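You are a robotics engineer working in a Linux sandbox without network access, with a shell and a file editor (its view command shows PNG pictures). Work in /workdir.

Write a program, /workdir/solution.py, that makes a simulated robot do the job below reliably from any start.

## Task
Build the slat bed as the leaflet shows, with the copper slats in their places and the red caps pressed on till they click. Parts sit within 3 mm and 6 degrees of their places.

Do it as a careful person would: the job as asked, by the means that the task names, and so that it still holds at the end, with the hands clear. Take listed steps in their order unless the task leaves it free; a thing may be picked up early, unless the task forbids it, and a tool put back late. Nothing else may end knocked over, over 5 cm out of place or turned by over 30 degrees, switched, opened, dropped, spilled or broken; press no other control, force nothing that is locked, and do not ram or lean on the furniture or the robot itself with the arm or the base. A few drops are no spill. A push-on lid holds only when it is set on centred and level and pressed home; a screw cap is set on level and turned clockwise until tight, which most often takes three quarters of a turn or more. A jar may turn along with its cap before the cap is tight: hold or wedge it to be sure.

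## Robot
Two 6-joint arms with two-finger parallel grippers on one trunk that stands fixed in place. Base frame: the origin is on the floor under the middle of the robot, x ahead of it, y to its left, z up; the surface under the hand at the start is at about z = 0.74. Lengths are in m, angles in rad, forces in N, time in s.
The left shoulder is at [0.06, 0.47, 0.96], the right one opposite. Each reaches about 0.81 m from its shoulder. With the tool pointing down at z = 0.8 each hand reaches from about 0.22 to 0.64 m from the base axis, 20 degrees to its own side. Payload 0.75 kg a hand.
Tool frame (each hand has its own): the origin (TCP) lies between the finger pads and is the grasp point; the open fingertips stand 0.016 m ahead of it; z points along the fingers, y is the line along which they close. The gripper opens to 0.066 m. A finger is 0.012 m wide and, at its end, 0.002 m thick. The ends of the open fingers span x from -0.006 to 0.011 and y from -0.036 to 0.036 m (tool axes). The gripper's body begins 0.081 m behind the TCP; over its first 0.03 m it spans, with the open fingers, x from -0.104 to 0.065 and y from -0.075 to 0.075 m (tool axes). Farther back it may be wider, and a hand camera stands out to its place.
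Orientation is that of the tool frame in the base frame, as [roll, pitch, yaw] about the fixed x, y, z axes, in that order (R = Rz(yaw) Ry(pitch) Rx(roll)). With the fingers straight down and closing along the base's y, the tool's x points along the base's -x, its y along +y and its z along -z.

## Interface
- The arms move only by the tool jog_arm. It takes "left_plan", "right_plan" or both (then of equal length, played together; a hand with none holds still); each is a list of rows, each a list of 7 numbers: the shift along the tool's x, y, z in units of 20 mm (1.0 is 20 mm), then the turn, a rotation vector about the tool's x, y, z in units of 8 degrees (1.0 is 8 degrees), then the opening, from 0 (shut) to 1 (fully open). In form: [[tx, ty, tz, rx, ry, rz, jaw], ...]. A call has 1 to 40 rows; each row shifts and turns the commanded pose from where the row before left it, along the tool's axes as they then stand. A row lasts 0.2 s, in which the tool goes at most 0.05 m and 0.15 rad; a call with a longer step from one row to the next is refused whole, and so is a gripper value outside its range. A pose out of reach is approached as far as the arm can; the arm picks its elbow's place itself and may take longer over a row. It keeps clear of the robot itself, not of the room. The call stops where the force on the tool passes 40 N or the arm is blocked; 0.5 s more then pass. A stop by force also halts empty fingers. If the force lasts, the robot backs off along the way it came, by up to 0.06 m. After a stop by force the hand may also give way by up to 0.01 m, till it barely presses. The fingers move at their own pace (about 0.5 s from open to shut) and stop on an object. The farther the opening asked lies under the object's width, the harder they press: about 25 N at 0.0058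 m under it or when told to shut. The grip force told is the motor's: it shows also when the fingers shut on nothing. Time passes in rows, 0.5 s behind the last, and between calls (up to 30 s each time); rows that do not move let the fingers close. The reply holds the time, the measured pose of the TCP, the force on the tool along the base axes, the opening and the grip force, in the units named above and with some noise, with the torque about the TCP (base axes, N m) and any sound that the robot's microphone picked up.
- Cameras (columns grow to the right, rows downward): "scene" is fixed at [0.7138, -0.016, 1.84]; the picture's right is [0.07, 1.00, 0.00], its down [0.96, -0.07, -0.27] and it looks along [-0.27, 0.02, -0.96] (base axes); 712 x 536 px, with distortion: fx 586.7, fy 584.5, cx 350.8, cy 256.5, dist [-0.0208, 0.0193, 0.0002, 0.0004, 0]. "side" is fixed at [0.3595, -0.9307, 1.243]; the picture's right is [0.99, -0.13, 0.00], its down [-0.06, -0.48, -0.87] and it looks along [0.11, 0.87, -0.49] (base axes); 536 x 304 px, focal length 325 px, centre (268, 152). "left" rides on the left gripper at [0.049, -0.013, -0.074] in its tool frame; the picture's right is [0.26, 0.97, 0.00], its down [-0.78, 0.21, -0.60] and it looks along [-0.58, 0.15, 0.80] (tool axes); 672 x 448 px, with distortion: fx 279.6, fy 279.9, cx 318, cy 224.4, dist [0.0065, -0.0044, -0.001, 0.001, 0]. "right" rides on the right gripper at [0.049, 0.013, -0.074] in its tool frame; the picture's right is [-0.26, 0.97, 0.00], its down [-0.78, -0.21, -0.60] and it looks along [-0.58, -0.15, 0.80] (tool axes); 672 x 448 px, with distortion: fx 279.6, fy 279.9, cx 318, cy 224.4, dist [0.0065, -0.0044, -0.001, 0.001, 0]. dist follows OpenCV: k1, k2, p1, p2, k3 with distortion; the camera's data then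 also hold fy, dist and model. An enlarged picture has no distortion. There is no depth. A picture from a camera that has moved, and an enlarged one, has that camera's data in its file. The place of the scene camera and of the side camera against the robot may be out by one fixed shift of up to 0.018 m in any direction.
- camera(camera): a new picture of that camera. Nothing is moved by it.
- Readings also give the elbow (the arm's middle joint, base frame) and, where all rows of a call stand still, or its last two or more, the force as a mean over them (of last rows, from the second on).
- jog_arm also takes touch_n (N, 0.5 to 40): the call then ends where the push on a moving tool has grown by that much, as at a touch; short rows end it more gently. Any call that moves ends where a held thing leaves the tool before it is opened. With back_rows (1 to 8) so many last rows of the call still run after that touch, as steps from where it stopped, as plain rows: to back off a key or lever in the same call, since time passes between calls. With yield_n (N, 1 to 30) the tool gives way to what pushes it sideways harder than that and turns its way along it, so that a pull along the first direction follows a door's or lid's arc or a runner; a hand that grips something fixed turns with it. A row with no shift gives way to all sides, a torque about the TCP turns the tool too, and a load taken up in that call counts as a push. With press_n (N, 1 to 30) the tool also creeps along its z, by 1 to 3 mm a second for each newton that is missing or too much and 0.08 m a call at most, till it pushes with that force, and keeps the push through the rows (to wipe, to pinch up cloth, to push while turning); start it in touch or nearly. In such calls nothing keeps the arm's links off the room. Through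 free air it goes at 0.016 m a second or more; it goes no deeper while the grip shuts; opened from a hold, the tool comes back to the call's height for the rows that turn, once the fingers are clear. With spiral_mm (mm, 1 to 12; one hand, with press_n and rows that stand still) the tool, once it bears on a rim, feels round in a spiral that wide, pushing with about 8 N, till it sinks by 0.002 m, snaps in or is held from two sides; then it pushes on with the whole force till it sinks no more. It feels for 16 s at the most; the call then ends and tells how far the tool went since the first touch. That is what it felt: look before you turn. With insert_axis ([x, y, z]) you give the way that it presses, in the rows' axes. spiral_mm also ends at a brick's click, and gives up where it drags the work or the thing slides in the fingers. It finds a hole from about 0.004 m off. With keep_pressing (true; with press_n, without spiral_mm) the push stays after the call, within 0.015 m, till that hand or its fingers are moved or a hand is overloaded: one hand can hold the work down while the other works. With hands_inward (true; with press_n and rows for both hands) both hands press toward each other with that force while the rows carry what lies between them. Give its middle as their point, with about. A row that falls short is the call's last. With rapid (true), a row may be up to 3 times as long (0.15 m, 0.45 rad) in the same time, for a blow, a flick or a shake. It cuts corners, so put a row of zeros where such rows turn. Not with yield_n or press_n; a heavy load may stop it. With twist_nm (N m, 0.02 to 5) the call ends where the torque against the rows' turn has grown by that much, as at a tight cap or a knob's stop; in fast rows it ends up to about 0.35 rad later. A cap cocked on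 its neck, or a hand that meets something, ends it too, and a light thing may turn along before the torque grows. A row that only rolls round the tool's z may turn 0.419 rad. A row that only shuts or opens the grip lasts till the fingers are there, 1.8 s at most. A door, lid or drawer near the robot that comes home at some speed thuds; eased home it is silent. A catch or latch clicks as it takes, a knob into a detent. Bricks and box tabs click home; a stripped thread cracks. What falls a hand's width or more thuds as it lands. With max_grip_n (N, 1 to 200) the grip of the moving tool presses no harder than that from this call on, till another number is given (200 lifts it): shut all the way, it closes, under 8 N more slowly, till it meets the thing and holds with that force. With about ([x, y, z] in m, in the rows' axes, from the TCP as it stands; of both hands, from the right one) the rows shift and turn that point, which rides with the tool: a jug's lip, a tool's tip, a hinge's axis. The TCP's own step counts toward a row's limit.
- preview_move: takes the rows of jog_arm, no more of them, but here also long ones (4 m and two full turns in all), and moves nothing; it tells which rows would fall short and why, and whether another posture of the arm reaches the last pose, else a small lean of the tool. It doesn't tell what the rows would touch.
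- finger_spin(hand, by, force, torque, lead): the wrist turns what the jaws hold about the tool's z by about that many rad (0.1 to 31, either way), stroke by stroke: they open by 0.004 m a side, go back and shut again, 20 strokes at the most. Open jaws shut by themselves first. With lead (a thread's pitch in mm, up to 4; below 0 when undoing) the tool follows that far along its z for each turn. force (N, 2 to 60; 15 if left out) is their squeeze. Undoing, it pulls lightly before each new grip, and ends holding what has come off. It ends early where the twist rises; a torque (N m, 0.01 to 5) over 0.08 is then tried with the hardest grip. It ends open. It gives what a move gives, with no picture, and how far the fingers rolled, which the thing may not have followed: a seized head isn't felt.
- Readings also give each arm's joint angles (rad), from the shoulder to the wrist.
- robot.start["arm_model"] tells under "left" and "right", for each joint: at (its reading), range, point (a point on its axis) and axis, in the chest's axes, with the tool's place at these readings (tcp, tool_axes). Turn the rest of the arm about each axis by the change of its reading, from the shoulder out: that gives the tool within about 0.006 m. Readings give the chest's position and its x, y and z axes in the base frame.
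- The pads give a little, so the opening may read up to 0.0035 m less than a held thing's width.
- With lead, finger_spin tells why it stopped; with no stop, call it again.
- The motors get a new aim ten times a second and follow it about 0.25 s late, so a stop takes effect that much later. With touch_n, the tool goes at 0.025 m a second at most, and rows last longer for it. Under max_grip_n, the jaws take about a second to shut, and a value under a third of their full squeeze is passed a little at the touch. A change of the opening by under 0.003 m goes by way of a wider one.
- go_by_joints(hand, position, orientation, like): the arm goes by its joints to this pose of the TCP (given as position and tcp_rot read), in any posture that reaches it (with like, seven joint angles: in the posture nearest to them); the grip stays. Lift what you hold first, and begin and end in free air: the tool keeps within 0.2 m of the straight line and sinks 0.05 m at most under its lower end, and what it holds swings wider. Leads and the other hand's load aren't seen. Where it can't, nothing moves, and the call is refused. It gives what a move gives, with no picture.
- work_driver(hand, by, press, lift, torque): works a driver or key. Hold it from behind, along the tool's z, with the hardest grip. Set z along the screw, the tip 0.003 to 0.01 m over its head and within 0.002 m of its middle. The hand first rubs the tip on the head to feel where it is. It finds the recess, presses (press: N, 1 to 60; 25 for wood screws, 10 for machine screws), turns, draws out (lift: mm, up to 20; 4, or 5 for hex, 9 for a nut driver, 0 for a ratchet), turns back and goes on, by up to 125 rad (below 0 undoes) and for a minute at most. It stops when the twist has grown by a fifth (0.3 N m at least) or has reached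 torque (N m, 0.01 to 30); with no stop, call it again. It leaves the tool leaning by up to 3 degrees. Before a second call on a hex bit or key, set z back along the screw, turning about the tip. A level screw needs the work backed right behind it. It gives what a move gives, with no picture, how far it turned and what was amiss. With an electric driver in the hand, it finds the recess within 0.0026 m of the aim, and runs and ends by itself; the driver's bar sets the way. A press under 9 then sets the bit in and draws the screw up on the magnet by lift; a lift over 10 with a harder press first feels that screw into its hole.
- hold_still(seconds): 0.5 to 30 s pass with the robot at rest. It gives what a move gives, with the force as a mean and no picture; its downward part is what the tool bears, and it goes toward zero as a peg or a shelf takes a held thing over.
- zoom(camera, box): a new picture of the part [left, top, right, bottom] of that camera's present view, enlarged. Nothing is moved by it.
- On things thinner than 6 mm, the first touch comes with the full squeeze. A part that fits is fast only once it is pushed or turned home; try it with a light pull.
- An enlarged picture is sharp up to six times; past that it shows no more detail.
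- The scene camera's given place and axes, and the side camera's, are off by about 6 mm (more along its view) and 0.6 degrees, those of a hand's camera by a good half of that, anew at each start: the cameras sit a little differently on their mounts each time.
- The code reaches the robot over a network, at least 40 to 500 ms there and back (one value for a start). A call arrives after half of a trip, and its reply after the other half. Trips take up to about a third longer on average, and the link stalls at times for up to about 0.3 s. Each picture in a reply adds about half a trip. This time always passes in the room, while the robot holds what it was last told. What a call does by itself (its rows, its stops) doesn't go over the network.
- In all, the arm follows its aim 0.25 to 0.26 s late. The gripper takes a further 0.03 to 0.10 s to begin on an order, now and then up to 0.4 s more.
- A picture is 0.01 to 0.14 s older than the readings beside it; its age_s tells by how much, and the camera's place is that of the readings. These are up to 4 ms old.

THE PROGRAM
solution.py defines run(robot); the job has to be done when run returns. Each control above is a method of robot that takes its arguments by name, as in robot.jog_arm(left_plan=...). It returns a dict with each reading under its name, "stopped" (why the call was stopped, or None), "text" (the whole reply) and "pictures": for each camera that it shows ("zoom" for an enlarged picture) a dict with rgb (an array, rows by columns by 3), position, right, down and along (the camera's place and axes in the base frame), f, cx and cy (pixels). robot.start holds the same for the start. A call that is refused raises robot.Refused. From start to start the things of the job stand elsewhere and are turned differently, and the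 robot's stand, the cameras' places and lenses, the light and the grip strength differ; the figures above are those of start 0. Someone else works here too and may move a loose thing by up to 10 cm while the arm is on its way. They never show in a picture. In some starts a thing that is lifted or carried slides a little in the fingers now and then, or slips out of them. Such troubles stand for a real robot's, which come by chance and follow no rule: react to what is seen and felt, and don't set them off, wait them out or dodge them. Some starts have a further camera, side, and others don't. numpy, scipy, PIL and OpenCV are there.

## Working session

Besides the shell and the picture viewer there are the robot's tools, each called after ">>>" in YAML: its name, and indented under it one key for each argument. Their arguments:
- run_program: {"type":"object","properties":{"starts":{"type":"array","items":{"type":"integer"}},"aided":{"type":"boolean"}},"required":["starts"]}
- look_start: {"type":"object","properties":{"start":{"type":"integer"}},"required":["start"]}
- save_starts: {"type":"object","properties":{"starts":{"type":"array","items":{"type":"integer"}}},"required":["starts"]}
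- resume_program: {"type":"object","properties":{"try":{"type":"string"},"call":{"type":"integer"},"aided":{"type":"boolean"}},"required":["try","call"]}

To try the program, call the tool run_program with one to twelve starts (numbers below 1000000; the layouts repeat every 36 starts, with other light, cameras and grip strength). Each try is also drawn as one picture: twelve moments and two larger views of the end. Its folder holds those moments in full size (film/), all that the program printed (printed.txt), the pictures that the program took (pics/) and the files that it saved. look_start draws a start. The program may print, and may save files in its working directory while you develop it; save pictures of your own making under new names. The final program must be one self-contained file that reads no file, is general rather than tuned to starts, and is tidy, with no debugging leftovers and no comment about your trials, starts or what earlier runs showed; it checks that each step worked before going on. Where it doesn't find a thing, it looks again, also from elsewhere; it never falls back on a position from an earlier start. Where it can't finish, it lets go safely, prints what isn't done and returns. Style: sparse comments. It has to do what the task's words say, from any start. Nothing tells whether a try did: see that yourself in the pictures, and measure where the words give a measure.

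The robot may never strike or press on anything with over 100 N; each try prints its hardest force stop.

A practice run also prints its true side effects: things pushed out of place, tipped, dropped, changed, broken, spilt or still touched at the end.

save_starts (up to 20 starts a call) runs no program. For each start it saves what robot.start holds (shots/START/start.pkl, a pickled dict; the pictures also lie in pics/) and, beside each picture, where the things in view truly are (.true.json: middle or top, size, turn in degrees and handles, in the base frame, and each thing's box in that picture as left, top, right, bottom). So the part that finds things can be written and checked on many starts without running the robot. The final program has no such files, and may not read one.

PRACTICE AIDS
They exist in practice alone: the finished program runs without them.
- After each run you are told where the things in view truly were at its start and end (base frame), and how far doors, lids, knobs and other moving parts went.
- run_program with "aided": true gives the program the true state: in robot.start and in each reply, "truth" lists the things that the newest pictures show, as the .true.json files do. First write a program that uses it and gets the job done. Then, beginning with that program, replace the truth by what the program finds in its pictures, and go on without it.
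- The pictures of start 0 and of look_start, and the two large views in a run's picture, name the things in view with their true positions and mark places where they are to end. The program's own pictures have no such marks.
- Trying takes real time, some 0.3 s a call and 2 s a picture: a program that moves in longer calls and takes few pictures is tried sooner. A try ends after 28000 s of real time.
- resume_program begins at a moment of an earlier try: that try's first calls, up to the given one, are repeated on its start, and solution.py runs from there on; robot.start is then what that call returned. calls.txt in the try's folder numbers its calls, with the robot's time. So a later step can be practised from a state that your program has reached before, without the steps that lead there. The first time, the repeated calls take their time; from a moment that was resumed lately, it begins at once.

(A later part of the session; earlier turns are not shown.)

>>> run_program:
  starts: [2034,2035,2037,2038,2044,2052,2053,2055,2062,2066,2068,2087]

```text
start 2034: the program ran to its end; ended at 1382 s after 708 calls; force stops 0; side effects: none; picture: runs/049_start2034/film.png
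truly, at the start (base frame, m): slat frame middle [0.487, -0.104, 0.773], turned -86.0 degrees; slag pan middle [0.487, -0.507, 0.755], turned 0.0 degrees; slat comb middle [0.435, -0.317, 0.768], turned 0.0 degrees; slat comb middle [0.435, -0.347, 0.768], turned 0.0 degrees; steel slat middle [0.429, 0.235, 0.769], turned -7.0 degrees; steel slat middle [0.425, 0.209, 0.769], turned -7.0 degrees; copper slat middle [0.442, 0.338, 0.769], turned -7.0 degrees; steel slat middle [0.422, 0.183, 0.769], turned -7.0 degrees; copper slat middle [0.439, 0.312, 0.769], turned -7.0 degrees; copper slat middle [0.435, 0.286, 0.769], turned -7.0 degrees; steel slat middle [0.419, 0.157, 0.769], turned -7.0 degrees; copper slat middle [0.432, 0.261, 0.769], turned -7.0 degrees; steel slat middle [0.415, 0.132, 0.769], turned -7.0 degrees; steel slat middle [0.412, 0.106, 0.769], turned -7.0 degrees; fence middle [0.435, -0.39, 0.763], turned 0.0 degrees; fence middle [0.435, -0.435, 0.763], turned 0.0 degrees
truly, at the end (base frame, m): slat frame middle [0.487, -0.104, 0.773], turned -86.0 degrees; slag pan middle [0.487, -0.103, 0.757], turned 94.0 degrees; slat comb middle [0.541, -0.101, 0.768], turned -86.0 degrees; slat comb middle [0.434, -0.108, 0.768], turned 94.0 degrees; steel slat middle [0.495, -0.221, 0.79], turned 3.0 degrees; steel slat middle [0.494, -0.195, 0.79], turned 3.0 degrees; copper slat middle [0.492, -0.169, 0.79], turned 4.0 degrees; steel slat middle [0.49, -0.143, 0.79], turned 4.0 degrees; copper slat middle [0.489, -0.117, 0.79], turned 3.0 degrees; copper slat middle [0.486, -0.092, 0.79], turned 4.0 degrees; steel slat middle [0.485, -0.066, 0.79], turned 3.0 degrees; copper slat middle [0.483, -0.039, 0.79], turned 3.0 degrees; steel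 slat middle [0.481, -0.014, 0.79], turned 4.0 degrees; steel slat middle [0.479, 0.012, 0.79], turned 4.0 degrees; fence middle [0.563, -0.099, 0.808], turned -86.0 degrees; fence middle [0.412, -0.108, 0.808], turned 94.0 degrees
The slat bed is built.

start 2035: the program ran to its end; ended at 1705 s after 734 calls; force stops 0; side effects: none; picture: runs/049_start2035/film.png
truly, at the start (base frame, m): slat frame middle [0.552, -0.062, 0.773], turned -7.0 degrees; slag pan middle [0.61, -0.449, 0.755], turned 1.0 degrees; slat comb middle [0.555, -0.259, 0.768], turned 1.0 degrees; slat comb middle [0.556, -0.289, 0.768], turned 1.0 degrees; steel slat middle [0.495, 0.282, 0.769], turned -1.0 degrees; steel slat middle [0.495, 0.256, 0.769], turned -1.0 degrees; copper slat middle [0.497, 0.386, 0.769], turned -1.0 degrees; steel slat middle [0.495, 0.23, 0.769], turned -1.0 degrees; copper slat middle [0.496, 0.36, 0.769], turned -1.0 degrees; copper slat middle [0.496, 0.334, 0.769], turned -1.0 degrees; steel slat middle [0.495, 0.204, 0.769], turned -1.0 degrees; copper slat middle [0.496, 0.308, 0.769], turned -1.0 degrees; steel slat middle [0.494, 0.179, 0.769], turned -1.0 degrees; steel slat middle [0.494, 0.153, 0.769], turned -1.0 degrees; fence middle [0.556, -0.332, 0.763], turned 1.0 degrees; fence middle [0.557, -0.377, 0.763], turned 1.0 degrees
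truly, at the end (base frame, m): slat frame middle [0.442, -0.104, 0.773], turned -10.0 degrees; slag pan middle [0.442, -0.104, 0.757], turned -10.0 degrees; slat comb middle [0.452, -0.051, 0.768], turned -10.0 degrees; slat comb middle [0.433, -0.156, 0.768], turned -10.0 degrees; steel slat middle [0.558, -0.125, 0.79], turned 80.0 degrees; steel slat middle [0.532, -0.12, 0.79], turned 80.0 degrees; copper slat middle [0.507, -0.115, 0.79], turned 80.0 degrees; steel slat middle [0.481, -0.111, 0.79], turned 80.0 degrees; copper slat middle [0.455, -0.107, 0.79], turned 80.0 degrees; copper slat middle [0.43, -0.102, 0.79], turned 80.0 degrees; steel slat middle [0.405, -0.096, 0.79], turned -100.0 degrees; copper slat middle [0.379, -0.092, 0.79], turned 80.0 degrees; steel slat middle [0.353, -0.087, 0.79], turned -100.0 degrees; steel slat middle [0.327, -0.082, 0.79], turned -100.0 degrees; fence middle [0.455, -0.028, 0.808], turned -10.0 degrees; fence middle [0.429, -0.178, 0.808], turned -10.0 degrees
The slat bed is built.

start 2037: the program ran to its end; ended at 1665 s after 685 calls; force stops 0; side effects: none; picture: runs/049_start2037/film.png
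truly, at the start (base frame, m): slat frame middle [0.481, 0.002, 0.773], turned -28.0 degrees; slag pan middle [0.537, -0.407, 0.755], turned 0.0 degrees; slat comb middle [0.485, -0.217, 0.768], turned 0.0 degrees; slat comb middle [0.485, -0.247, 0.768], turned 0.0 degrees; steel slat middle [0.476, 0.333, 0.769], turned 4.0 degrees; steel slat middle [0.477, 0.307, 0.769], turned 4.0 degrees; copper slat middle [0.469, 0.437, 0.769], turned 4.0 degrees; steel slat middle [0.479, 0.281, 0.769], turned 4.0 degrees; copper slat middle [0.471, 0.411, 0.769], turned 4.0 degrees; copper slat middle [0.473, 0.385, 0.769], turned 4.0 degrees; steel slat middle [0.481, 0.255, 0.769], turned 4.0 degrees; copper slat middle [0.474, 0.359, 0.769], turned 4.0 degrees; steel slat middle [0.482, 0.229, 0.769], turned 4.0 degrees; steel slat middle [0.484, 0.203, 0.769], turned 4.0 degrees; fence middle [0.485, -0.29, 0.763], turned 0.0 degrees; fence middle [0.485, -0.335, 0.763], turned 0.0 degrees
truly, at the end (base frame, m): slat frame middle [0.405, 0.055, 0.773], turned -27.0 degrees; slag pan middle [0.404, 0.054, 0.757], turned 153.0 degrees; slat comb middle [0.429, 0.103, 0.768], turned 153.0 degrees; slat comb middle [0.38, 0.007, 0.768], turned -27.0 degrees; steel slat middle [0.508, 0.001, 0.79], turned 63.0 degrees; steel slat middle [0.485, 0.013, 0.79], turned 63.0 degrees; copper slat middle [0.463, 0.026, 0.79], turned 63.0 degrees; steel slat middle [0.439, 0.036, 0.79], turned 63.0 degrees; copper slat middle [0.416, 0.049, 0.79], turned -117.0 degrees; copper slat middle [0.393, 0.061, 0.79], turned -117.0 degrees; steel slat middle [0.37, 0.073, 0.79], turned 63.0 degrees; copper slat middle [0.347, 0.084, 0.79], turned -117.0 degrees; steel slat middle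 [0.323, 0.096, 0.79], turned 63.0 degrees; steel slat middle [0.3, 0.108, 0.79], turned 63.0 degrees; fence middle [0.44, 0.122, 0.808], turned -27.0 degrees; fence middle [0.371, -0.012, 0.808], turned -27.0 degrees
The slat bed is built.

start 2038: the program ran to its end; ended at 1467 s after 657 calls; force stops 0; side effects: none; picture: runs/049_start2038/film.png
truly, at the start (base frame, m): slat frame middle [0.541, -0.09, 0.773], turned 167.0 degrees; slag pan middle [0.602, -0.46, 0.755], turned 1.0 degrees; slat comb middle [0.546, -0.271, 0.768], turned 1.0 degrees; slat comb middle [0.547, -0.301, 0.768], turned 1.0 degrees; steel slat middle [0.515, 0.28, 0.769], turned -14.0 degrees; steel slat middle [0.508, 0.255, 0.769], turned -14.0 degrees; copper slat middle [0.54, 0.381, 0.769], turned -14.0 degrees; steel slat middle [0.502, 0.23, 0.769], turned -14.0 degrees; copper slat middle [0.534, 0.356, 0.769], turned -14.0 degrees; copper slat middle [0.527, 0.33, 0.769], turned -14.0 degrees; steel slat middle [0.496, 0.204, 0.769], turned -14.0 degrees; copper slat middle [0.521, 0.305, 0.769], turned -14.0 degrees; steel slat middle [0.489, 0.179, 0.769], turned -14.0 degrees; steel slat middle [0.483, 0.154, 0.769], turned -14.0 degrees; fence middle [0.547, -0.344, 0.763], turned 1.0 degrees; fence middle [0.548, -0.389, 0.763], turned 1.0 degrees
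truly, at the end (base frame, m): slat frame middle [0.441, -0.101, 0.773], turned 167.0 degrees; slag pan middle [0.442, -0.1, 0.757], turned -13.0 degrees; slat comb middle [0.453, -0.048, 0.768], turned -13.0 degrees; slat comb middle [0.429, -0.153, 0.768], turned -13.0 degrees; steel slat middle [0.555, -0.127, 0.79], turned 77.0 degrees; steel slat middle [0.529, -0.122, 0.79], turned -103.0 degrees; copper slat middle [0.504, -0.116, 0.79], turned 77.0 degrees; steel slat middle [0.478, -0.11, 0.79], turned -103.0 degrees; copper slat middle [0.453, -0.104, 0.79], turned 77.0 degrees; copper slat middle [0.428, -0.097, 0.79], turned 77.0 degrees; steel slat middle [0.403, -0.092, 0.79], turned -103.0 degrees; copper slat middle [0.377, -0.086, 0.79], turned 77.0 degrees; steel slat middle [0.352, -0.08, 0.79], turned -103.0 degrees; steel slat middle [0.327, -0.074, 0.79], turned -103.0 degrees; fence middle [0.457, -0.026, 0.808], turned -13.0 degrees; fence middle [0.424, -0.175, 0.808], turned -13.0 degrees
The slat bed is built.

start 2044: the program ran to its end; ended at 1513 s after 677 calls; force stops 0; side effects: none; picture: runs/049_start2044/film.png
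truly, at the start (base frame, m): slat frame middle [0.462, -0.153, 0.773], turned -89.0 degrees; slag pan middle [0.553, -0.544, 0.755], turned 12.0 degrees; slat comb middle [0.463, -0.369, 0.768], turned 12.0 degrees; slat comb middle [0.469, -0.399, 0.768], turned 12.0 degrees; steel slat middle [0.422, 0.179, 0.769], turned 2.0 degrees; steel slat middle [0.423, 0.153, 0.769], turned 2.0 degrees; copper slat middle [0.418, 0.283, 0.769], turned 2.0 degrees; steel slat middle [0.424, 0.127, 0.769], turned 2.0 degrees; copper slat middle [0.419, 0.257, 0.769], turned 2.0 degrees; copper slat middle [0.42, 0.231, 0.769], turned 2.0 degrees; steel slat middle [0.425, 0.101, 0.769], turned 2.0 degrees; copper slat middle [0.421, 0.205, 0.769], turned 2.0 degrees; steel slat middle [0.426, 0.076, 0.769], turned 2.0 degrees; steel slat middle [0.427, 0.05, 0.769], turned 2.0 degrees; fence middle [0.478, -0.441, 0.763], turned 12.0 degrees; fence middle [0.488, -0.485, 0.763], turned 12.0 degrees
truly, at the end (base frame, m): slat frame middle [0.462, -0.153, 0.773], turned -89.0 degrees; slag pan middle [0.461, -0.151, 0.757], turned 91.0 degrees; slat comb middle [0.516, -0.152, 0.768], turned 91.0 degrees; slat comb middle [0.408, -0.153, 0.768], turned 91.0 degrees; steel slat middle [0.463, -0.27, 0.79], turned -179.0 degrees; steel slat middle [0.464, -0.243, 0.79], turned 0.0 degrees; copper slat middle [0.463, -0.217, 0.79], turned 0.0 degrees; steel slat middle [0.463, -0.191, 0.79], turned -180.0 degrees; copper slat middle [0.462, -0.166, 0.79], turned 1.0 degrees; copper slat middle [0.461, -0.139, 0.79], turned 0.0 degrees; steel slat middle [0.462, -0.114, 0.79], turned -180.0 degrees; copper slat middle [0.461, -0.088, 0.79], turned 0.0 degrees; steel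 slat middle [0.461, -0.061, 0.79], turned 0.0 degrees; steel slat middle [0.459, -0.036, 0.79], turned 0.0 degrees; fence middle [0.538, -0.151, 0.808], turned 91.0 degrees; fence middle [0.386, -0.154, 0.808], turned 91.0 degrees
The slat bed is built.

start 2052: the program ran to its end; ended at 1319 s after 668 calls; force stops 0; side effects: none; picture: runs/049_start2052/film.png
truly, at the start (base frame, m): slat frame middle [0.448, -0.006, 0.773], turned -144.0 degrees; slag pan middle [0.537, -0.407, 0.755], turned 0.0 degrees; slat comb middle [0.485, -0.217, 0.768], turned 0.0 degrees; slat comb middle [0.485, -0.247, 0.768], turned 0.0 degrees; steel slat middle [0.477, 0.333, 0.769], turned -1.0 degrees; steel slat middle [0.477, 0.307, 0.769], turned -1.0 degrees; copper slat middle [0.479, 0.437, 0.769], turned -1.0 degrees; steel slat middle [0.476, 0.281, 0.769], turned -1.0 degrees; copper slat middle [0.479, 0.411, 0.769], turned -1.0 degrees; copper slat middle [0.478, 0.385, 0.769], turned -1.0 degrees; steel slat middle [0.476, 0.255, 0.769], turned -1.0 degrees; copper slat middle [0.478, 0.359, 0.769], turned -1.0 degrees; steel slat middle [0.476, 0.229, 0.769], turned -1.0 degrees; steel slat middle [0.475, 0.203, 0.769], turned -1.0 degrees; fence middle [0.485, -0.29, 0.763], turned 0.0 degrees; fence middle [0.485, -0.335, 0.763], turned 0.0 degrees
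truly, at the end (base frame, m): slat frame middle [0.42, 0.008, 0.773], turned -142.0 degrees; slag pan middle [0.421, 0.008, 0.757], turned 38.0 degrees; slat comb middle [0.386, 0.049, 0.768], turned 38.0 degrees; slat comb middle [0.453, -0.036, 0.768], turned 38.0 degrees; steel slat middle [0.511, 0.08, 0.79], turned -52.0 degrees; steel slat middle [0.491, 0.064, 0.79], turned -52.0 degrees; copper slat middle [0.471, 0.047, 0.79], turned -52.0 degrees; steel slat middle [0.45, 0.031, 0.79], turned -52.0 degrees; copper slat middle [0.429, 0.016, 0.79], turned -52.0 degrees; copper slat middle [0.409, -0.001, 0.79], turned -52.0 degrees; steel slat middle [0.389, -0.017, 0.79], turned -52.0 degrees; copper slat middle [0.368, -0.033, 0.79], turned -52.0 degrees; steel slat middle [0.348, -0.049, 0.79], turned -52.0 degrees; steel slat middle [0.328, -0.066, 0.79], turned -52.0 degrees; fence middle [0.373, 0.068, 0.808], turned 38.0 degrees; fence middle [0.467, -0.052, 0.808], turned 38.0 degrees
The slat bed is built.

start 2053: the program ran to its end; ended at 1525 s after 689 calls; force stops 0; side effects: none; picture: runs/049_start2053/film.png
truly, at the start (base frame, m): slat frame middle [0.596, -0.053, 0.773], turned -87.0 degrees; slag pan middle [0.637, -0.457, 0.755], turned 0.0 degrees; slat comb middle [0.585, -0.267, 0.768], turned 0.0 degrees; slat comb middle [0.585, -0.297, 0.768], turned 0.0 degrees; steel slat middle [0.551, 0.284, 0.769], turned 3.0 degrees; steel slat middle [0.553, 0.259, 0.769], turned 3.0 degrees; copper slat middle [0.545, 0.388, 0.769], turned 3.0 degrees; steel slat middle [0.554, 0.233, 0.769], turned 3.0 degrees; copper slat middle [0.547, 0.362, 0.769], turned 3.0 degrees; copper slat middle [0.548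, 0.336, 0.769], turned 3.0 degrees; steel slat middle [0.556, 0.207, 0.769], turned 3.0 degrees; copper slat middle [0.55, 0.31, 0.769], turned 3.0 degrees; steel slat middle [0.557, 0.181, 0.769], turned 3.0 degrees; steel slat middle [0.558, 0.155, 0.769], turned 3.0 degrees; fence middle [0.585, -0.34, 0.763], turned 0.0 degrees; fence middle [0.585, -0.385, 0.763], turned 0.0 degrees
truly, at the end (base frame, m): slat frame middle [0.465, -0.064, 0.773], turned -87.0 degrees; slag pan middle [0.465, -0.065, 0.757], turned 93.0 degrees; slat comb middle [0.518, -0.062, 0.768], turned 93.0 degrees; slat comb middle [0.411, -0.067, 0.768], turned 93.0 degrees; steel slat middle [0.473, -0.181, 0.79], turned -177.0 degrees; steel slat middle [0.469, -0.155, 0.79], turned -177.0 degrees; copper slat middle [0.469, -0.129, 0.79], turned 3.0 degrees; steel slat middle [0.467, -0.103, 0.79], turned -177.0 degrees; copper slat middle [0.466, -0.077, 0.79], turned -177.0 degrees; copper slat middle [0.464, -0.051, 0.79], turned -177.0 degrees; steel slat middle [0.462, -0.025, 0.79], turned 3.0 degrees; copper slat middle [0.46, 0.0, 0.79], turned 3.0 degrees; steel slat middle [0.46, 0.026, 0.79], turned 3.0 degrees; steel slat middle [0.458, 0.052, 0.79], turned 3.0 degrees; fence middle [0.541, -0.06, 0.808], turned 93.0 degrees; fence middle [0.39, -0.069, 0.808], turned 93.0 degrees
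The slat bed is built.

start 2055: the program ran to its end; ended at 1400 s after 681 calls; force stops 0; side effects: none; picture: runs/049_start2055/film.png
truly, at the start (base frame, m): slat frame middle [0.482, -0.073, 0.773], turned -174.0 degrees; slag pan middle [0.538, -0.502, 0.755], turned 1.0 degrees; slat comb middle [0.485, -0.313, 0.768], turned 1.0 degrees; slat comb middle [0.485, -0.343, 0.768], turned 1.0 degrees; steel slat middle [0.5, 0.227, 0.769], turned 3.0 degrees; steel slat middle [0.502, 0.201, 0.769], turned 3.0 degrees; copper slat middle [0.495, 0.331, 0.769], turned 3.0 degrees; steel slat middle [0.503, 0.176, 0.769], turned 3.0 degrees; copper slat middle [0.496, 0.305, 0.769], turned 3.0 degrees; copper slat middle [0.498, 0.279, 0.769], turned 3.0 degrees; steel slat middle [0.505, 0.15, 0.769], turned 3.0 degrees; copper slat middle [0.499, 0.253, 0.769], turned 3.0 degrees; steel slat middle [0.506, 0.124, 0.769], turned 3.0 degrees; steel slat middle [0.508, 0.098, 0.769], turned 3.0 degrees; fence middle [0.485, -0.386, 0.763], turned 1.0 degrees; fence middle [0.486, -0.431, 0.763], turned 1.0 degrees
truly, at the end (base frame, m): slat frame middle [0.403, -0.042, 0.773], turned -173.0 degrees; slag pan middle [0.404, -0.042, 0.757], turned 7.0 degrees; slat comb middle [0.396, 0.012, 0.768], turned 7.0 degrees; slat comb middle [0.41, -0.095, 0.768], turned 7.0 degrees; steel slat middle [0.519, -0.027, 0.79], turned -83.0 degrees; steel slat middle [0.493, -0.03, 0.79], turned -83.0 degrees; copper slat middle [0.467, -0.034, 0.79], turned 97.0 degrees; steel slat middle [0.441, -0.036, 0.79], turned -83.0 degrees; copper slat middle [0.416, -0.04, 0.79], turned 97.0 degrees; copper slat middle [0.39, -0.043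, 0.79], turned -83.0 degrees; steel slat middle [0.364, -0.047, 0.79], turned -83.0 degrees; copper slat middle [0.338, -0.05, 0.79], turned -83.0 degrees; steel slat middle [0.312, -0.052, 0.79], turned -83.0 degrees; steel slat middle [0.286, -0.055, 0.79], turned -83.0 degrees; fence middle [0.394, 0.034, 0.808], turned -173.0 degrees; fence middle [0.412, -0.117, 0.808], turned 7.0 degrees
The slat bed is built.

start 2062: the program ran to its end; ended at 1190 s after 586 calls; force stops 0; side effects: none; picture: runs/049_start2062/film.png
truly, at the start (base frame, m): slat frame middle [0.498, -0.024, 0.773], turned -13.0 degrees; slag pan middle [0.537, -0.457, 0.755], turned 0.0 degrees; slat comb middle [0.485, -0.267, 0.768], turned 0.0 degrees; slat comb middle [0.485, -0.297, 0.768], turned 0.0 degrees; steel slat middle [0.442, 0.281, 0.769], turned -6.0 degrees; steel slat middle [0.439, 0.255, 0.769], turned -6.0 degrees; copper slat middle [0.452, 0.385, 0.769], turned -6.0 degrees; steel slat middle [0.437, 0.229, 0.769], turned -6.0 degrees; copper slat middle [0.449, 0.359, 0.769], turned -6.0 degrees; copper slat middle [0.447, 0.333, 0.769], turned -6.0 degrees; steel slat middle [0.434, 0.203, 0.769], turned -6.0 degrees; copper slat middle [0.444, 0.307, 0.769], turned -6.0 degrees; steel slat middle [0.432, 0.178, 0.769], turned -6.0 degrees; steel slat middle [0.429, 0.152, 0.769], turned -6.0 degrees; fence middle [0.524, -0.198, 0.758], turned -1.0 degrees; fence middle [0.481, -0.34, 0.763], turned -175.0 degrees
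truly, at the end (base frame, m): slat frame middle [0.409, 0.015, 0.773], turned -4.0 degrees; slag pan middle [0.409, 0.014, 0.757], turned -4.0 degrees; slat comb middle [0.412, 0.068, 0.768], turned 176.0 degrees; slat comb middle [0.406, -0.039, 0.768], turned -4.0 degrees; steel slat middle [0.526, 0.007, 0.79], turned 87.0 degrees; steel slat middle [0.5, 0.009, 0.79], turned 87.0 degrees; copper slat middle [0.474, 0.011, 0.79], turned 87.0 degrees; steel slat middle [0.448, 0.013, 0.79], turned -94.0 degrees; copper slat middle [0.422, 0.014, 0.79], turned 86.0 degrees; copper slat middle [0.396, 0.016, 0.79], turned -94.0 degrees; steel slat middle [0.37, 0.016, 0.79], turned -93.0 degrees; copper slat middle [0.344, 0.019, 0.79], turned -94.0 degrees; steel slat middle [0.319, 0.02, 0.79], turned -93.0 degrees; steel slat middle [0.292, 0.022, 0.79], turned -93.0 degrees; fence middle [0.414, 0.09, 0.808], turned 176.0 degrees; fence middle [0.404, -0.061, 0.808], turned 176.0 degrees
The slat bed is built.

start 2066: the program ran to its end; ended at 1670 s after 770 calls; force stops 1, the hardest at 40 N; side effects: none; picture: runs/049_start2066/film.png
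truly, at the start (base frame, m): slat frame middle [0.645, -0.111, 0.773], turned -93.0 degrees; slag pan middle [0.637, -0.512, 0.755], turned 1.0 degrees; slat comb middle [0.581, -0.323, 0.768], turned 1.0 degrees; slat comb middle [0.582, -0.353, 0.768], turned 1.0 degrees; steel slat middle [0.532, 0.229, 0.769], turned -12.0 degrees; steel slat middle [0.527, 0.203, 0.769], turned -12.0 degrees; copper slat middle [0.553, 0.331, 0.769], turned -12.0 degrees; steel slat middle [0.521, 0.178, 0.769], turned -12.0 degrees; copper slat middle [0.548, 0.305, 0.769], turned -12.0 degrees; copper slat middle [0.543, 0.28, 0.769], turned -12.0 degrees; steel slat middle [0.516, 0.152, 0.769], turned -12.0 degrees; copper slat middle [0.537, 0.254, 0.769], turned -12.0 degrees; steel slat middle [0.511, 0.127, 0.769], turned -12.0 degrees; steel slat middle [0.505, 0.102, 0.769], turned -12.0 degrees; fence middle [0.583, -0.396, 0.763], turned 1.0 degrees; fence middle [0.583, -0.441, 0.763], turned 1.0 degrees
truly, at the end (base frame, m): slat frame middle [0.458, -0.096, 0.773], turned -90.0 degrees; slag pan middle [0.458, -0.096, 0.757], turned 89.0 degrees; slat comb middle [0.404, -0.095, 0.768], turned 90.0 degrees; slat comb middle [0.511, -0.096, 0.768], turned 90.0 degrees; steel slat middle [0.458, 0.021, 0.79], turned -1.0 degrees; steel slat middle [0.457, -0.004, 0.79], turned -1.0 degrees; copper slat middle [0.457, -0.031, 0.79], turned -1.0 degrees; steel slat middle [0.458, -0.057, 0.79], turned 179.0 degrees; copper slat middle [0.458, -0.083, 0.79], turned 179.0 degrees; copper slat middle [0.457, -0.108, 0.79], turned 179.0 degrees; steel slat middle [0.458, -0.135, 0.79], turned 179.0 degrees; copper slat middle [0.458, -0.16, 0.79], turned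 179.0 degrees; steel slat middle [0.458, -0.186, 0.79], turned 179.0 degrees; steel slat middle [0.457, -0.212, 0.79], turned 179.0 degrees; fence middle [0.382, -0.095, 0.808], turned 90.0 degrees; fence middle [0.534, -0.096, 0.808], turned 90.0 degrees
The slat bed is built.

start 2068: the program ran to its end; ended at 1293 s after 611 calls; force stops 0; side effects: none; picture: runs/049_start2068/film.png
truly, at the start (base frame, m): slat frame middle [0.47, 0.06, 0.773], turned 16.0 degrees; slag pan middle [0.537, -0.357, 0.755], turned 0.0 degrees; slat comb middle [0.485, -0.167, 0.768], turned 0.0 degrees; slat comb middle [0.485, -0.197, 0.768], turned 0.0 degrees; steel slat middle [0.467, 0.376, 0.769], turned 9.0 degrees; steel slat middle [0.471, 0.351, 0.769], turned 9.0 degrees; copper slat middle [0.451, 0.479, 0.769], turned 9.0 degrees; steel slat middle [0.475, 0.325, 0.769], turned 9.0 degrees; copper slat middle [0.455, 0.453, 0.769], turned 9.0 degrees; copper slat middle [0.459, 0.428, 0.769], turned 9.0 degrees; steel slat middle [0.479, 0.299, 0.769], turned 9.0 degrees; copper slat middle [0.463, 0.402, 0.769], turned 9.0 degrees; steel slat middle [0.482, 0.273, 0.769], turned 9.0 degrees; steel slat middle [0.486, 0.248, 0.769], turned 9.0 degrees; fence middle [0.485, -0.24, 0.763], turned 0.0 degrees; fence middle [0.485, -0.285, 0.763], turned 0.0 degrees
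truly, at the end (base frame, m): slat frame middle [0.424, -0.003, 0.773], turned 15.0 degrees; slag pan middle [0.423, -0.003, 0.757], turned -165.0 degrees; slat comb middle [0.409, 0.049, 0.768], turned 15.0 degrees; slat comb middle [0.437, -0.056, 0.768], turned 15.0 degrees; steel slat middle [0.536, 0.028, 0.79], turned 105.0 degrees; steel slat middle [0.511, 0.021, 0.79], turned 105.0 degrees; copper slat middle [0.486, 0.014, 0.79], turned 105.0 degrees; steel slat middle [0.461, 0.008, 0.79], turned -75.0 degrees; copper slat middle [0.436, 0.001, 0.79], turned -75.0 degrees; copper slat middle [0.411, -0.006, 0.79], turned -75.0 degrees; steel slat middle [0.386, -0.013, 0.79], turned -75.0 degrees; copper slat middle [0.361, -0.02, 0.79], turned -75.0 degrees; steel slat middle [0.336, -0.027, 0.79], turned -75.0 degrees; steel slat middle [0.311, -0.034, 0.79], turned -75.0 degrees; fence middle [0.403, 0.071, 0.808], turned 15.0 degrees; fence middle [0.443, -0.077, 0.808], turned 15.0 degrees
The slat bed is built.

start 2087: the program ran to its end; ended at 1529 s after 711 calls; force stops 0; side effects: none; picture: runs/049_start2087/film.png
truly, at the start (base frame, m): slat frame middle [0.542, -0.111, 0.773], turned -171.0 degrees; slag pan middle [0.587, -0.557, 0.755], turned 0.0 degrees; slat comb middle [0.535, -0.367, 0.768], turned 0.0 degrees; slat comb middle [0.535, -0.397, 0.768], turned 0.0 degrees; steel slat middle [0.455, 0.18, 0.769], turned 5.0 degrees; steel slat middle [0.457, 0.154, 0.769], turned 5.0 degrees; copper slat middle [0.447, 0.283, 0.769], turned 5.0 degrees; steel slat middle [0.459, 0.128, 0.769], turned 5.0 degrees; copper slat middle [0.449, 0.258, 0.769], turned 5.0 degrees; copper slat middle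 [0.451, 0.232, 0.769], turned 5.0 degrees; steel slat middle [0.461, 0.102, 0.769], turned 5.0 degrees; copper slat middle [0.453, 0.206, 0.769], turned 5.0 degrees; steel slat middle [0.463, 0.076, 0.769], turned 5.0 degrees; steel slat middle [0.465, 0.05, 0.769], turned 5.0 degrees; fence middle [0.535, -0.44, 0.763], turned 0.0 degrees; fence middle [0.496, -0.676, 0.758], turned -10.0 degrees
truly, at the end (base frame, m): slat frame middle [0.473, -0.193, 0.773], turned -172.0 degrees; slag pan middle [0.474, -0.193, 0.757], turned 8.0 degrees; slat comb middle [0.465, -0.14, 0.768], turned 8.0 degrees; slat comb middle [0.481, -0.246, 0.768], turned 8.0 degrees; steel slat middle [0.589, -0.177, 0.79], turned -81.0 degrees; steel slat middle [0.563, -0.18, 0.79], turned -82.0 degrees; copper slat middle [0.537, -0.185, 0.79], turned 99.0 degrees; steel slat middle [0.512, -0.187, 0.79], turned -82.0 degrees; copper slat middle [0.486, -0.192, 0.79], turned 99.0 degrees; copper slat middle [0.46, -0.196, 0.79], turned 98.0 degrees; steel slat middle [0.434, -0.198, 0.79], turned 99.0 degrees; copper slat middle [0.409, -0.204, 0.79], turned 99.0 degrees; steel slat middle [0.383, -0.206, 0.79], turned 99.0 degrees; steel slat middle [0.357, -0.21, 0.79], turned -82.0 degrees; fence middle [0.462, -0.117, 0.808], turned 8.0 degrees; fence middle [0.485, -0.268, 0.808], turned 8.0 degrees
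The slat bed is built.
```

```bash
cd /workdir && cmp solution.py dev/final_049.py && echo same && wc -l solution.py && ls runs | grep 049 && cat dev/ends.py && cat dev/meas.py && head -2 dev/end044.txt
```

```text
same
2293 solution.py
049_start2034
049_start2035
049_start2037
049_start2038
049_start2044
049_start2052
049_start2053
049_start2055
049_start2062
049_start2066
049_start2068
049_start2087
import sys,glob,json,numpy as np
from PIL import Image, ImageDraw
run=sys.argv[1]; ends={l.split(';')[0]:np.array(l.split(';')[1].split(),float) for l in open(sys.argv[2]) if l.strip()}
tiles=[]
for s,f in ends.items():
    d=f'runs/{run}_start{s}'
    im=Image.open(sorted(glob.glob(d+'/film/*'))[-1]).convert('RGB'); a=np.asarray(im).astype(int)
    cam=json.load(open(sorted(glob.glob(d+'/pics/*_scene.json'))[-1]))
    v=f[:3]/1000-np.array(cam['position']); z=v@cam['along']
    u=cam['f']*(v@cam['right'])/z+cam['cx']; w=cam['f']*(v@cam['down'])/z+cam['cy']
    W,H=Image.open(sorted(glob.glob(d+'/pics/*_scene.png'))[-1]).size
    k=min(640/W,400/H); u=u*k+(640-W*k)/2; w=w*k+(400-H*k)/2
    r=0.19*cam['f']/z*k
    t=im.crop((int(u-r),int(w-r),int(u+r),int(w+r))).resize((400,400),Image.LANCZOS); ImageDraw.Draw(t).text((4,4),s,fill='white'); tiles.append(t)
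M=Image.new('RGB',(1600,400*((len(tiles)+3)//4)))
for i,t in enumerate(tiles): M.paste(t,(i%4*400,i//4*400))
M.save(f'v/ends{run}.png')
import sys, numpy as np
# per line: start; frame x y z yaw; pan; 2 combs; 10 slats; 2 fences (mm, degrees)
for line in open(sys.argv[1]):
    if not line.strip(): continue
    s,*g=line.split(';'); g=[np.array(x.split(),float) for x in g]
    f=g[0]; a=np.radians(f[3]); R=np.array([[np.cos(a),np.sin(a)],[-np.sin(a),np.cos(a)]])
    loc=[np.r_[R@(p[:2]-f[:2]),p[2]-f[2],p[3]-f[3]] for p in g[1:]]
    sg=np.sign(loc[3][0])
    want=[(0,0,-16,0)]+[(0,np.sign(l[1])*53.5,-5,0) for l in loc[1:3]]+[(sg*(117-26*i),0,17,90) for i in range(10)]+[(0,np.sign(l[1])*75.5,35,0) for l in loc[13:]]
    e=np.array(loc)-np.array(want); e[:,3]=(e[:,3]+90)%180-90
    d=np.linalg.norm(e[:,:3],axis=1)
    print(s,'pan %.1f combs %.1f slats %.1f fences %.1f  turn %.0f'%(d[0],d[1:3].max(),d[3:13].max(),d[13:].max(),abs(e[:,3]).max()),'slot1 side',sg, 'worst slat',e[3+d[3:13].argmax(),:3].round(1))
2000;366 53 773 -89;366 54 757 91;419 54 768 91;311 52 768 92;368 -64 790 -179;367 -38 790 1;367 -12 790 1;366 14 790 1;366 40 790 1;364 66 790 1;365 92 790 1;363 118 790 1;364 144 790 1;363 170 790 1;442 55 808 -89;290 51 808 92
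2001;408 55 773 -26;409 56 757 154;432 103 768 154;384 7 768 -26;513 3 790 64;490 15 790 64;467 27 790 64;443 37 790 64;420 49 790 -116;396 60 790 -116;373 71 790 64;350 83 790 -116;326 94 790 64;304 107 790 64;442 123 808 -26;375 -13 808 -26
```

```bash
cd /workdir && ls runs/049_start2066 && cat runs/049_start2066/printed.txt && grep -n go_by runs/049_start2066/calls.txt | head -50; wc -l runs/049_start2066/calls.txt
```

```text
calls.txt
film
film.png
pics
printed.txt
solution.py
The slat bed is built.
1:1 3.3 s go_by_joints
2:2 6.6 s go_by_joints
87:87 248.8 s go_by_joints
88:88 249.6 s go_by_joints
770 runs/049_start2066/calls.txt
```

```bash
cd /workdir && cat > dev/end049.txt <<'E'
2034;487 -104 773 -86
2035;442 -104 773 -10
2037;405 55 773 -27
2038;441 -101 773 167
2044;462 -153 773 -89
2052;420 8 773 -142
2053;465 -64 773 -87
2055;403 -42 773 -173
2062;409 15 773 -4
2066;458 -96 773 -90
2068;424 -3 773 15
2087;473 -193 773 -172
E
python dev/ends.py 049 dev/end049.txt; sed -n 70,110p runs/049_start2066/calls.txt; ls runs/049_start2066/film runs/049_start2066/pics | head -60
```

```text
70 205.9 s jog_arm
71 205.9 s camera
72 209.9 s jog_arm
73 211.4 s jog_arm
74 213.4 s jog_arm
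75 213.4 s zoom
76 215.7 s jog_arm
77 215.7 s zoom
78 217.4 s jog_arm
79 219.0 s jog_arm
80 220.5 s jog_arm
81 223.8 s jog_arm
82 232.7 s jog_arm
83 233.5 s jog_arm
84 236.9 s jog_arm
85 245.7 s jog_arm
86 248.0 s jog_arm
87 248.8 s go_by_joints
88 249.6 s go_by_joints
89 249.6 s zoom
90 250.0 s camera
91 250.1 s zoom
92 258.9 s jog_arm
93 259.9 s jog_arm
94 268.5 s jog_arm
95 272.3 s jog_arm
96 272.4 s zoom
97 272.4 s zoom
98 284.3 s jog_arm
99 287.6 s jog_arm
100 294.8 s jog_arm
101 294.8 s camera
102 303.6 s jog_arm
103 303.7 s camera
104 307.6 s jog_arm
105 309.1 s jog_arm
106 312.7 s jog_arm
107 314.3 s jog_arm
108 316.2 s jog_arm
109 316.3 s zoom
110 318.4 s jog_arm
runs/049_start2066/film:
00_0s.png
01_51s.png
02_102s.png
03_179s.png
04_250s.png
05_402s.png
06_566s.png
07_837s.png
08_981s.png
09_1209s.png
10_1412s.png
11_1670s.png

runs/049_start2066/pics:
000_left.json
000_left.png
000_right.json
000_right.png
000_scene.json
000_scene.png
000_side.json
000_side.png
004_scene.json
004_scene.png
005_scene.json
005_scene.png
006_zoom.json
006_zoom.png
007_zoom.json
007_zoom.png
008_zoom.json
008_zoom.png
009_zoom.json
009_zoom.png
010_scene.json
010_scene.png
011_zoom.json
011_zoom.png
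012_zoom.json
012_zoom.png
013_zoom.json
013_zoom.png
014_zoom.json
014_zoom.png
018_left.json
018_left.png
020_left.json
020_left.png
023_left.json
023_left.png
025_left.json
025_left.png
028_left.json
028_left.png
031_left.json
031_left.png
034_right.json
034_right.png
040_right.json
```

View /workdir/v/ends049.png

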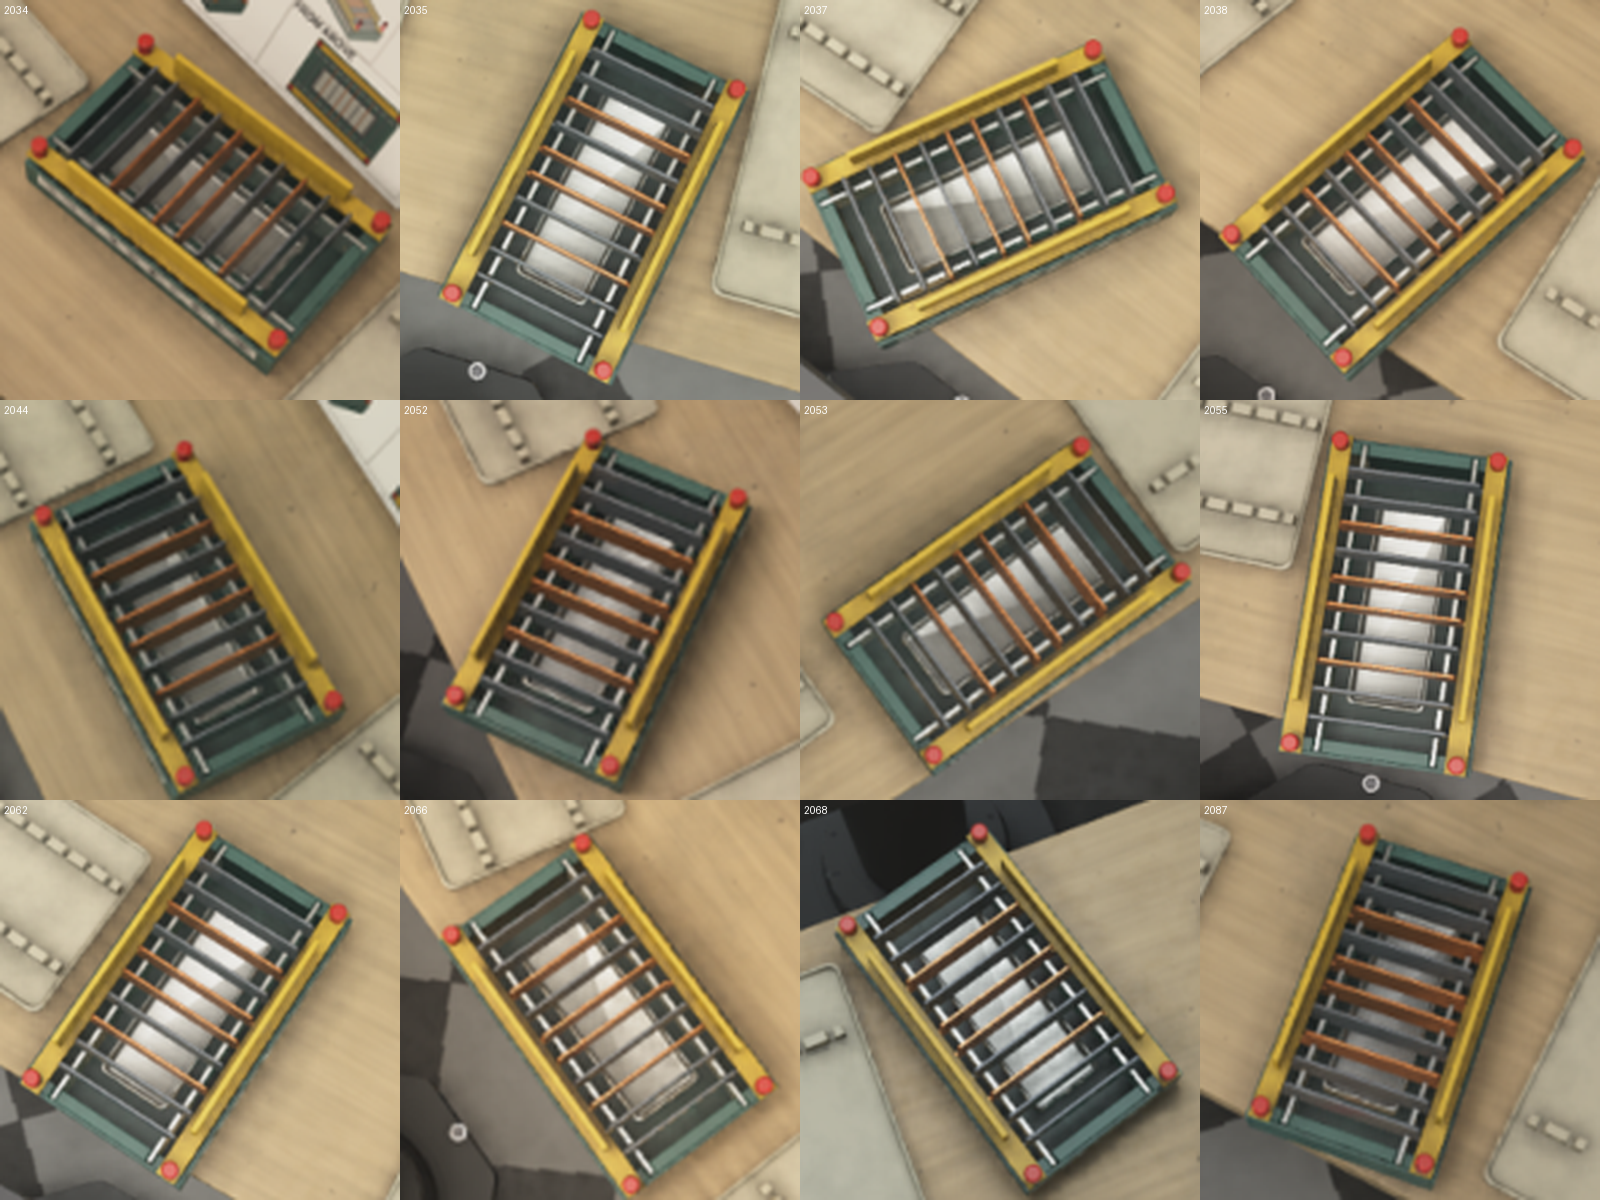

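```bash
cd /workdir && for d in runs/049_*; do echo $d $(grep go_by $d/calls.txt | awk '{print $1}' | tr '\n' ' ') $(tail -1 $d/calls.txt); done; grep -n "go_by_joints" solution.py; grep -n "stopped" solution.py
```

```text
runs/049_start2034 1 2 708 1382.2 s jog_arm
runs/049_start2035 1 2 109 110 499 500 734 1704.9 s jog_arm
runs/049_start2037 1 2 685 1665.2 s jog_arm
runs/049_start2038 1 2 657 1466.6 s jog_arm
runs/049_start2044 1 2 677 1512.9 s jog_arm
runs/049_start2052 1 2 381 382 668 1319.2 s jog_arm
runs/049_start2053 1 2 689 1525.1 s jog_arm
runs/049_start2055 1 2 681 1400.3 s jog_arm
runs/049_start2062 1 2 586 1190.0 s jog_arm
runs/049_start2066 1 2 87 88 770 1669.6 s jog_arm
runs/049_start2068 1 2 611 1293.0 s jog_arm
runs/049_start2087 1 2 711 1528.8 s jog_arm
1248:        self.act(self.robot.go_by_joints, hand=arm.side, position=T[:3, 3].tolist(),
1214:            stopped = str(refusal)
1216:            stopped = reply["stopped"] or "".join(re.findall(r".*out of reach.*", reply["text"]))
1221:        if stopped:
1225:            raise Trouble(stopped)
```

View /workdir/runs/049_start2066/film.png

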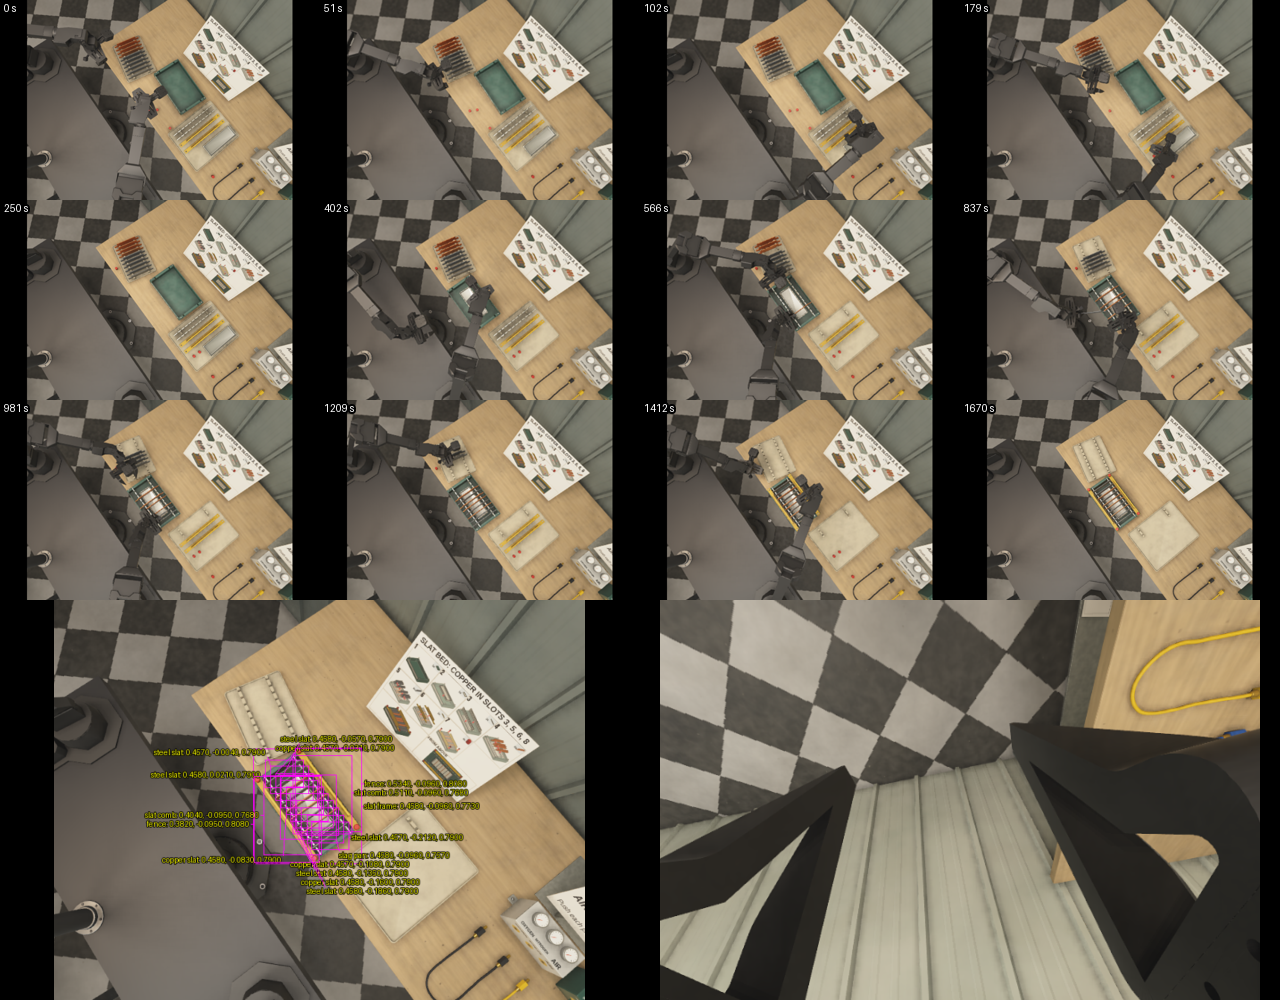

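```bash
cd /workdir && for s in 3026 3028 3030 3032 3035 3037 3041 3047 3049 3051 3055 3057; do echo $s layout $((s%36)) $(ls -d runs/*_start$s shots/$s 2>/dev/null); done
```

```text
3026 layout 2
3028 layout 4
3030 layout 6
3032 layout 8
3035 layout 11
3037 layout 13
3041 layout 17
3047 layout 23
3049 layout 25
3051 layout 27
3055 layout 31
3057 layout 33
```

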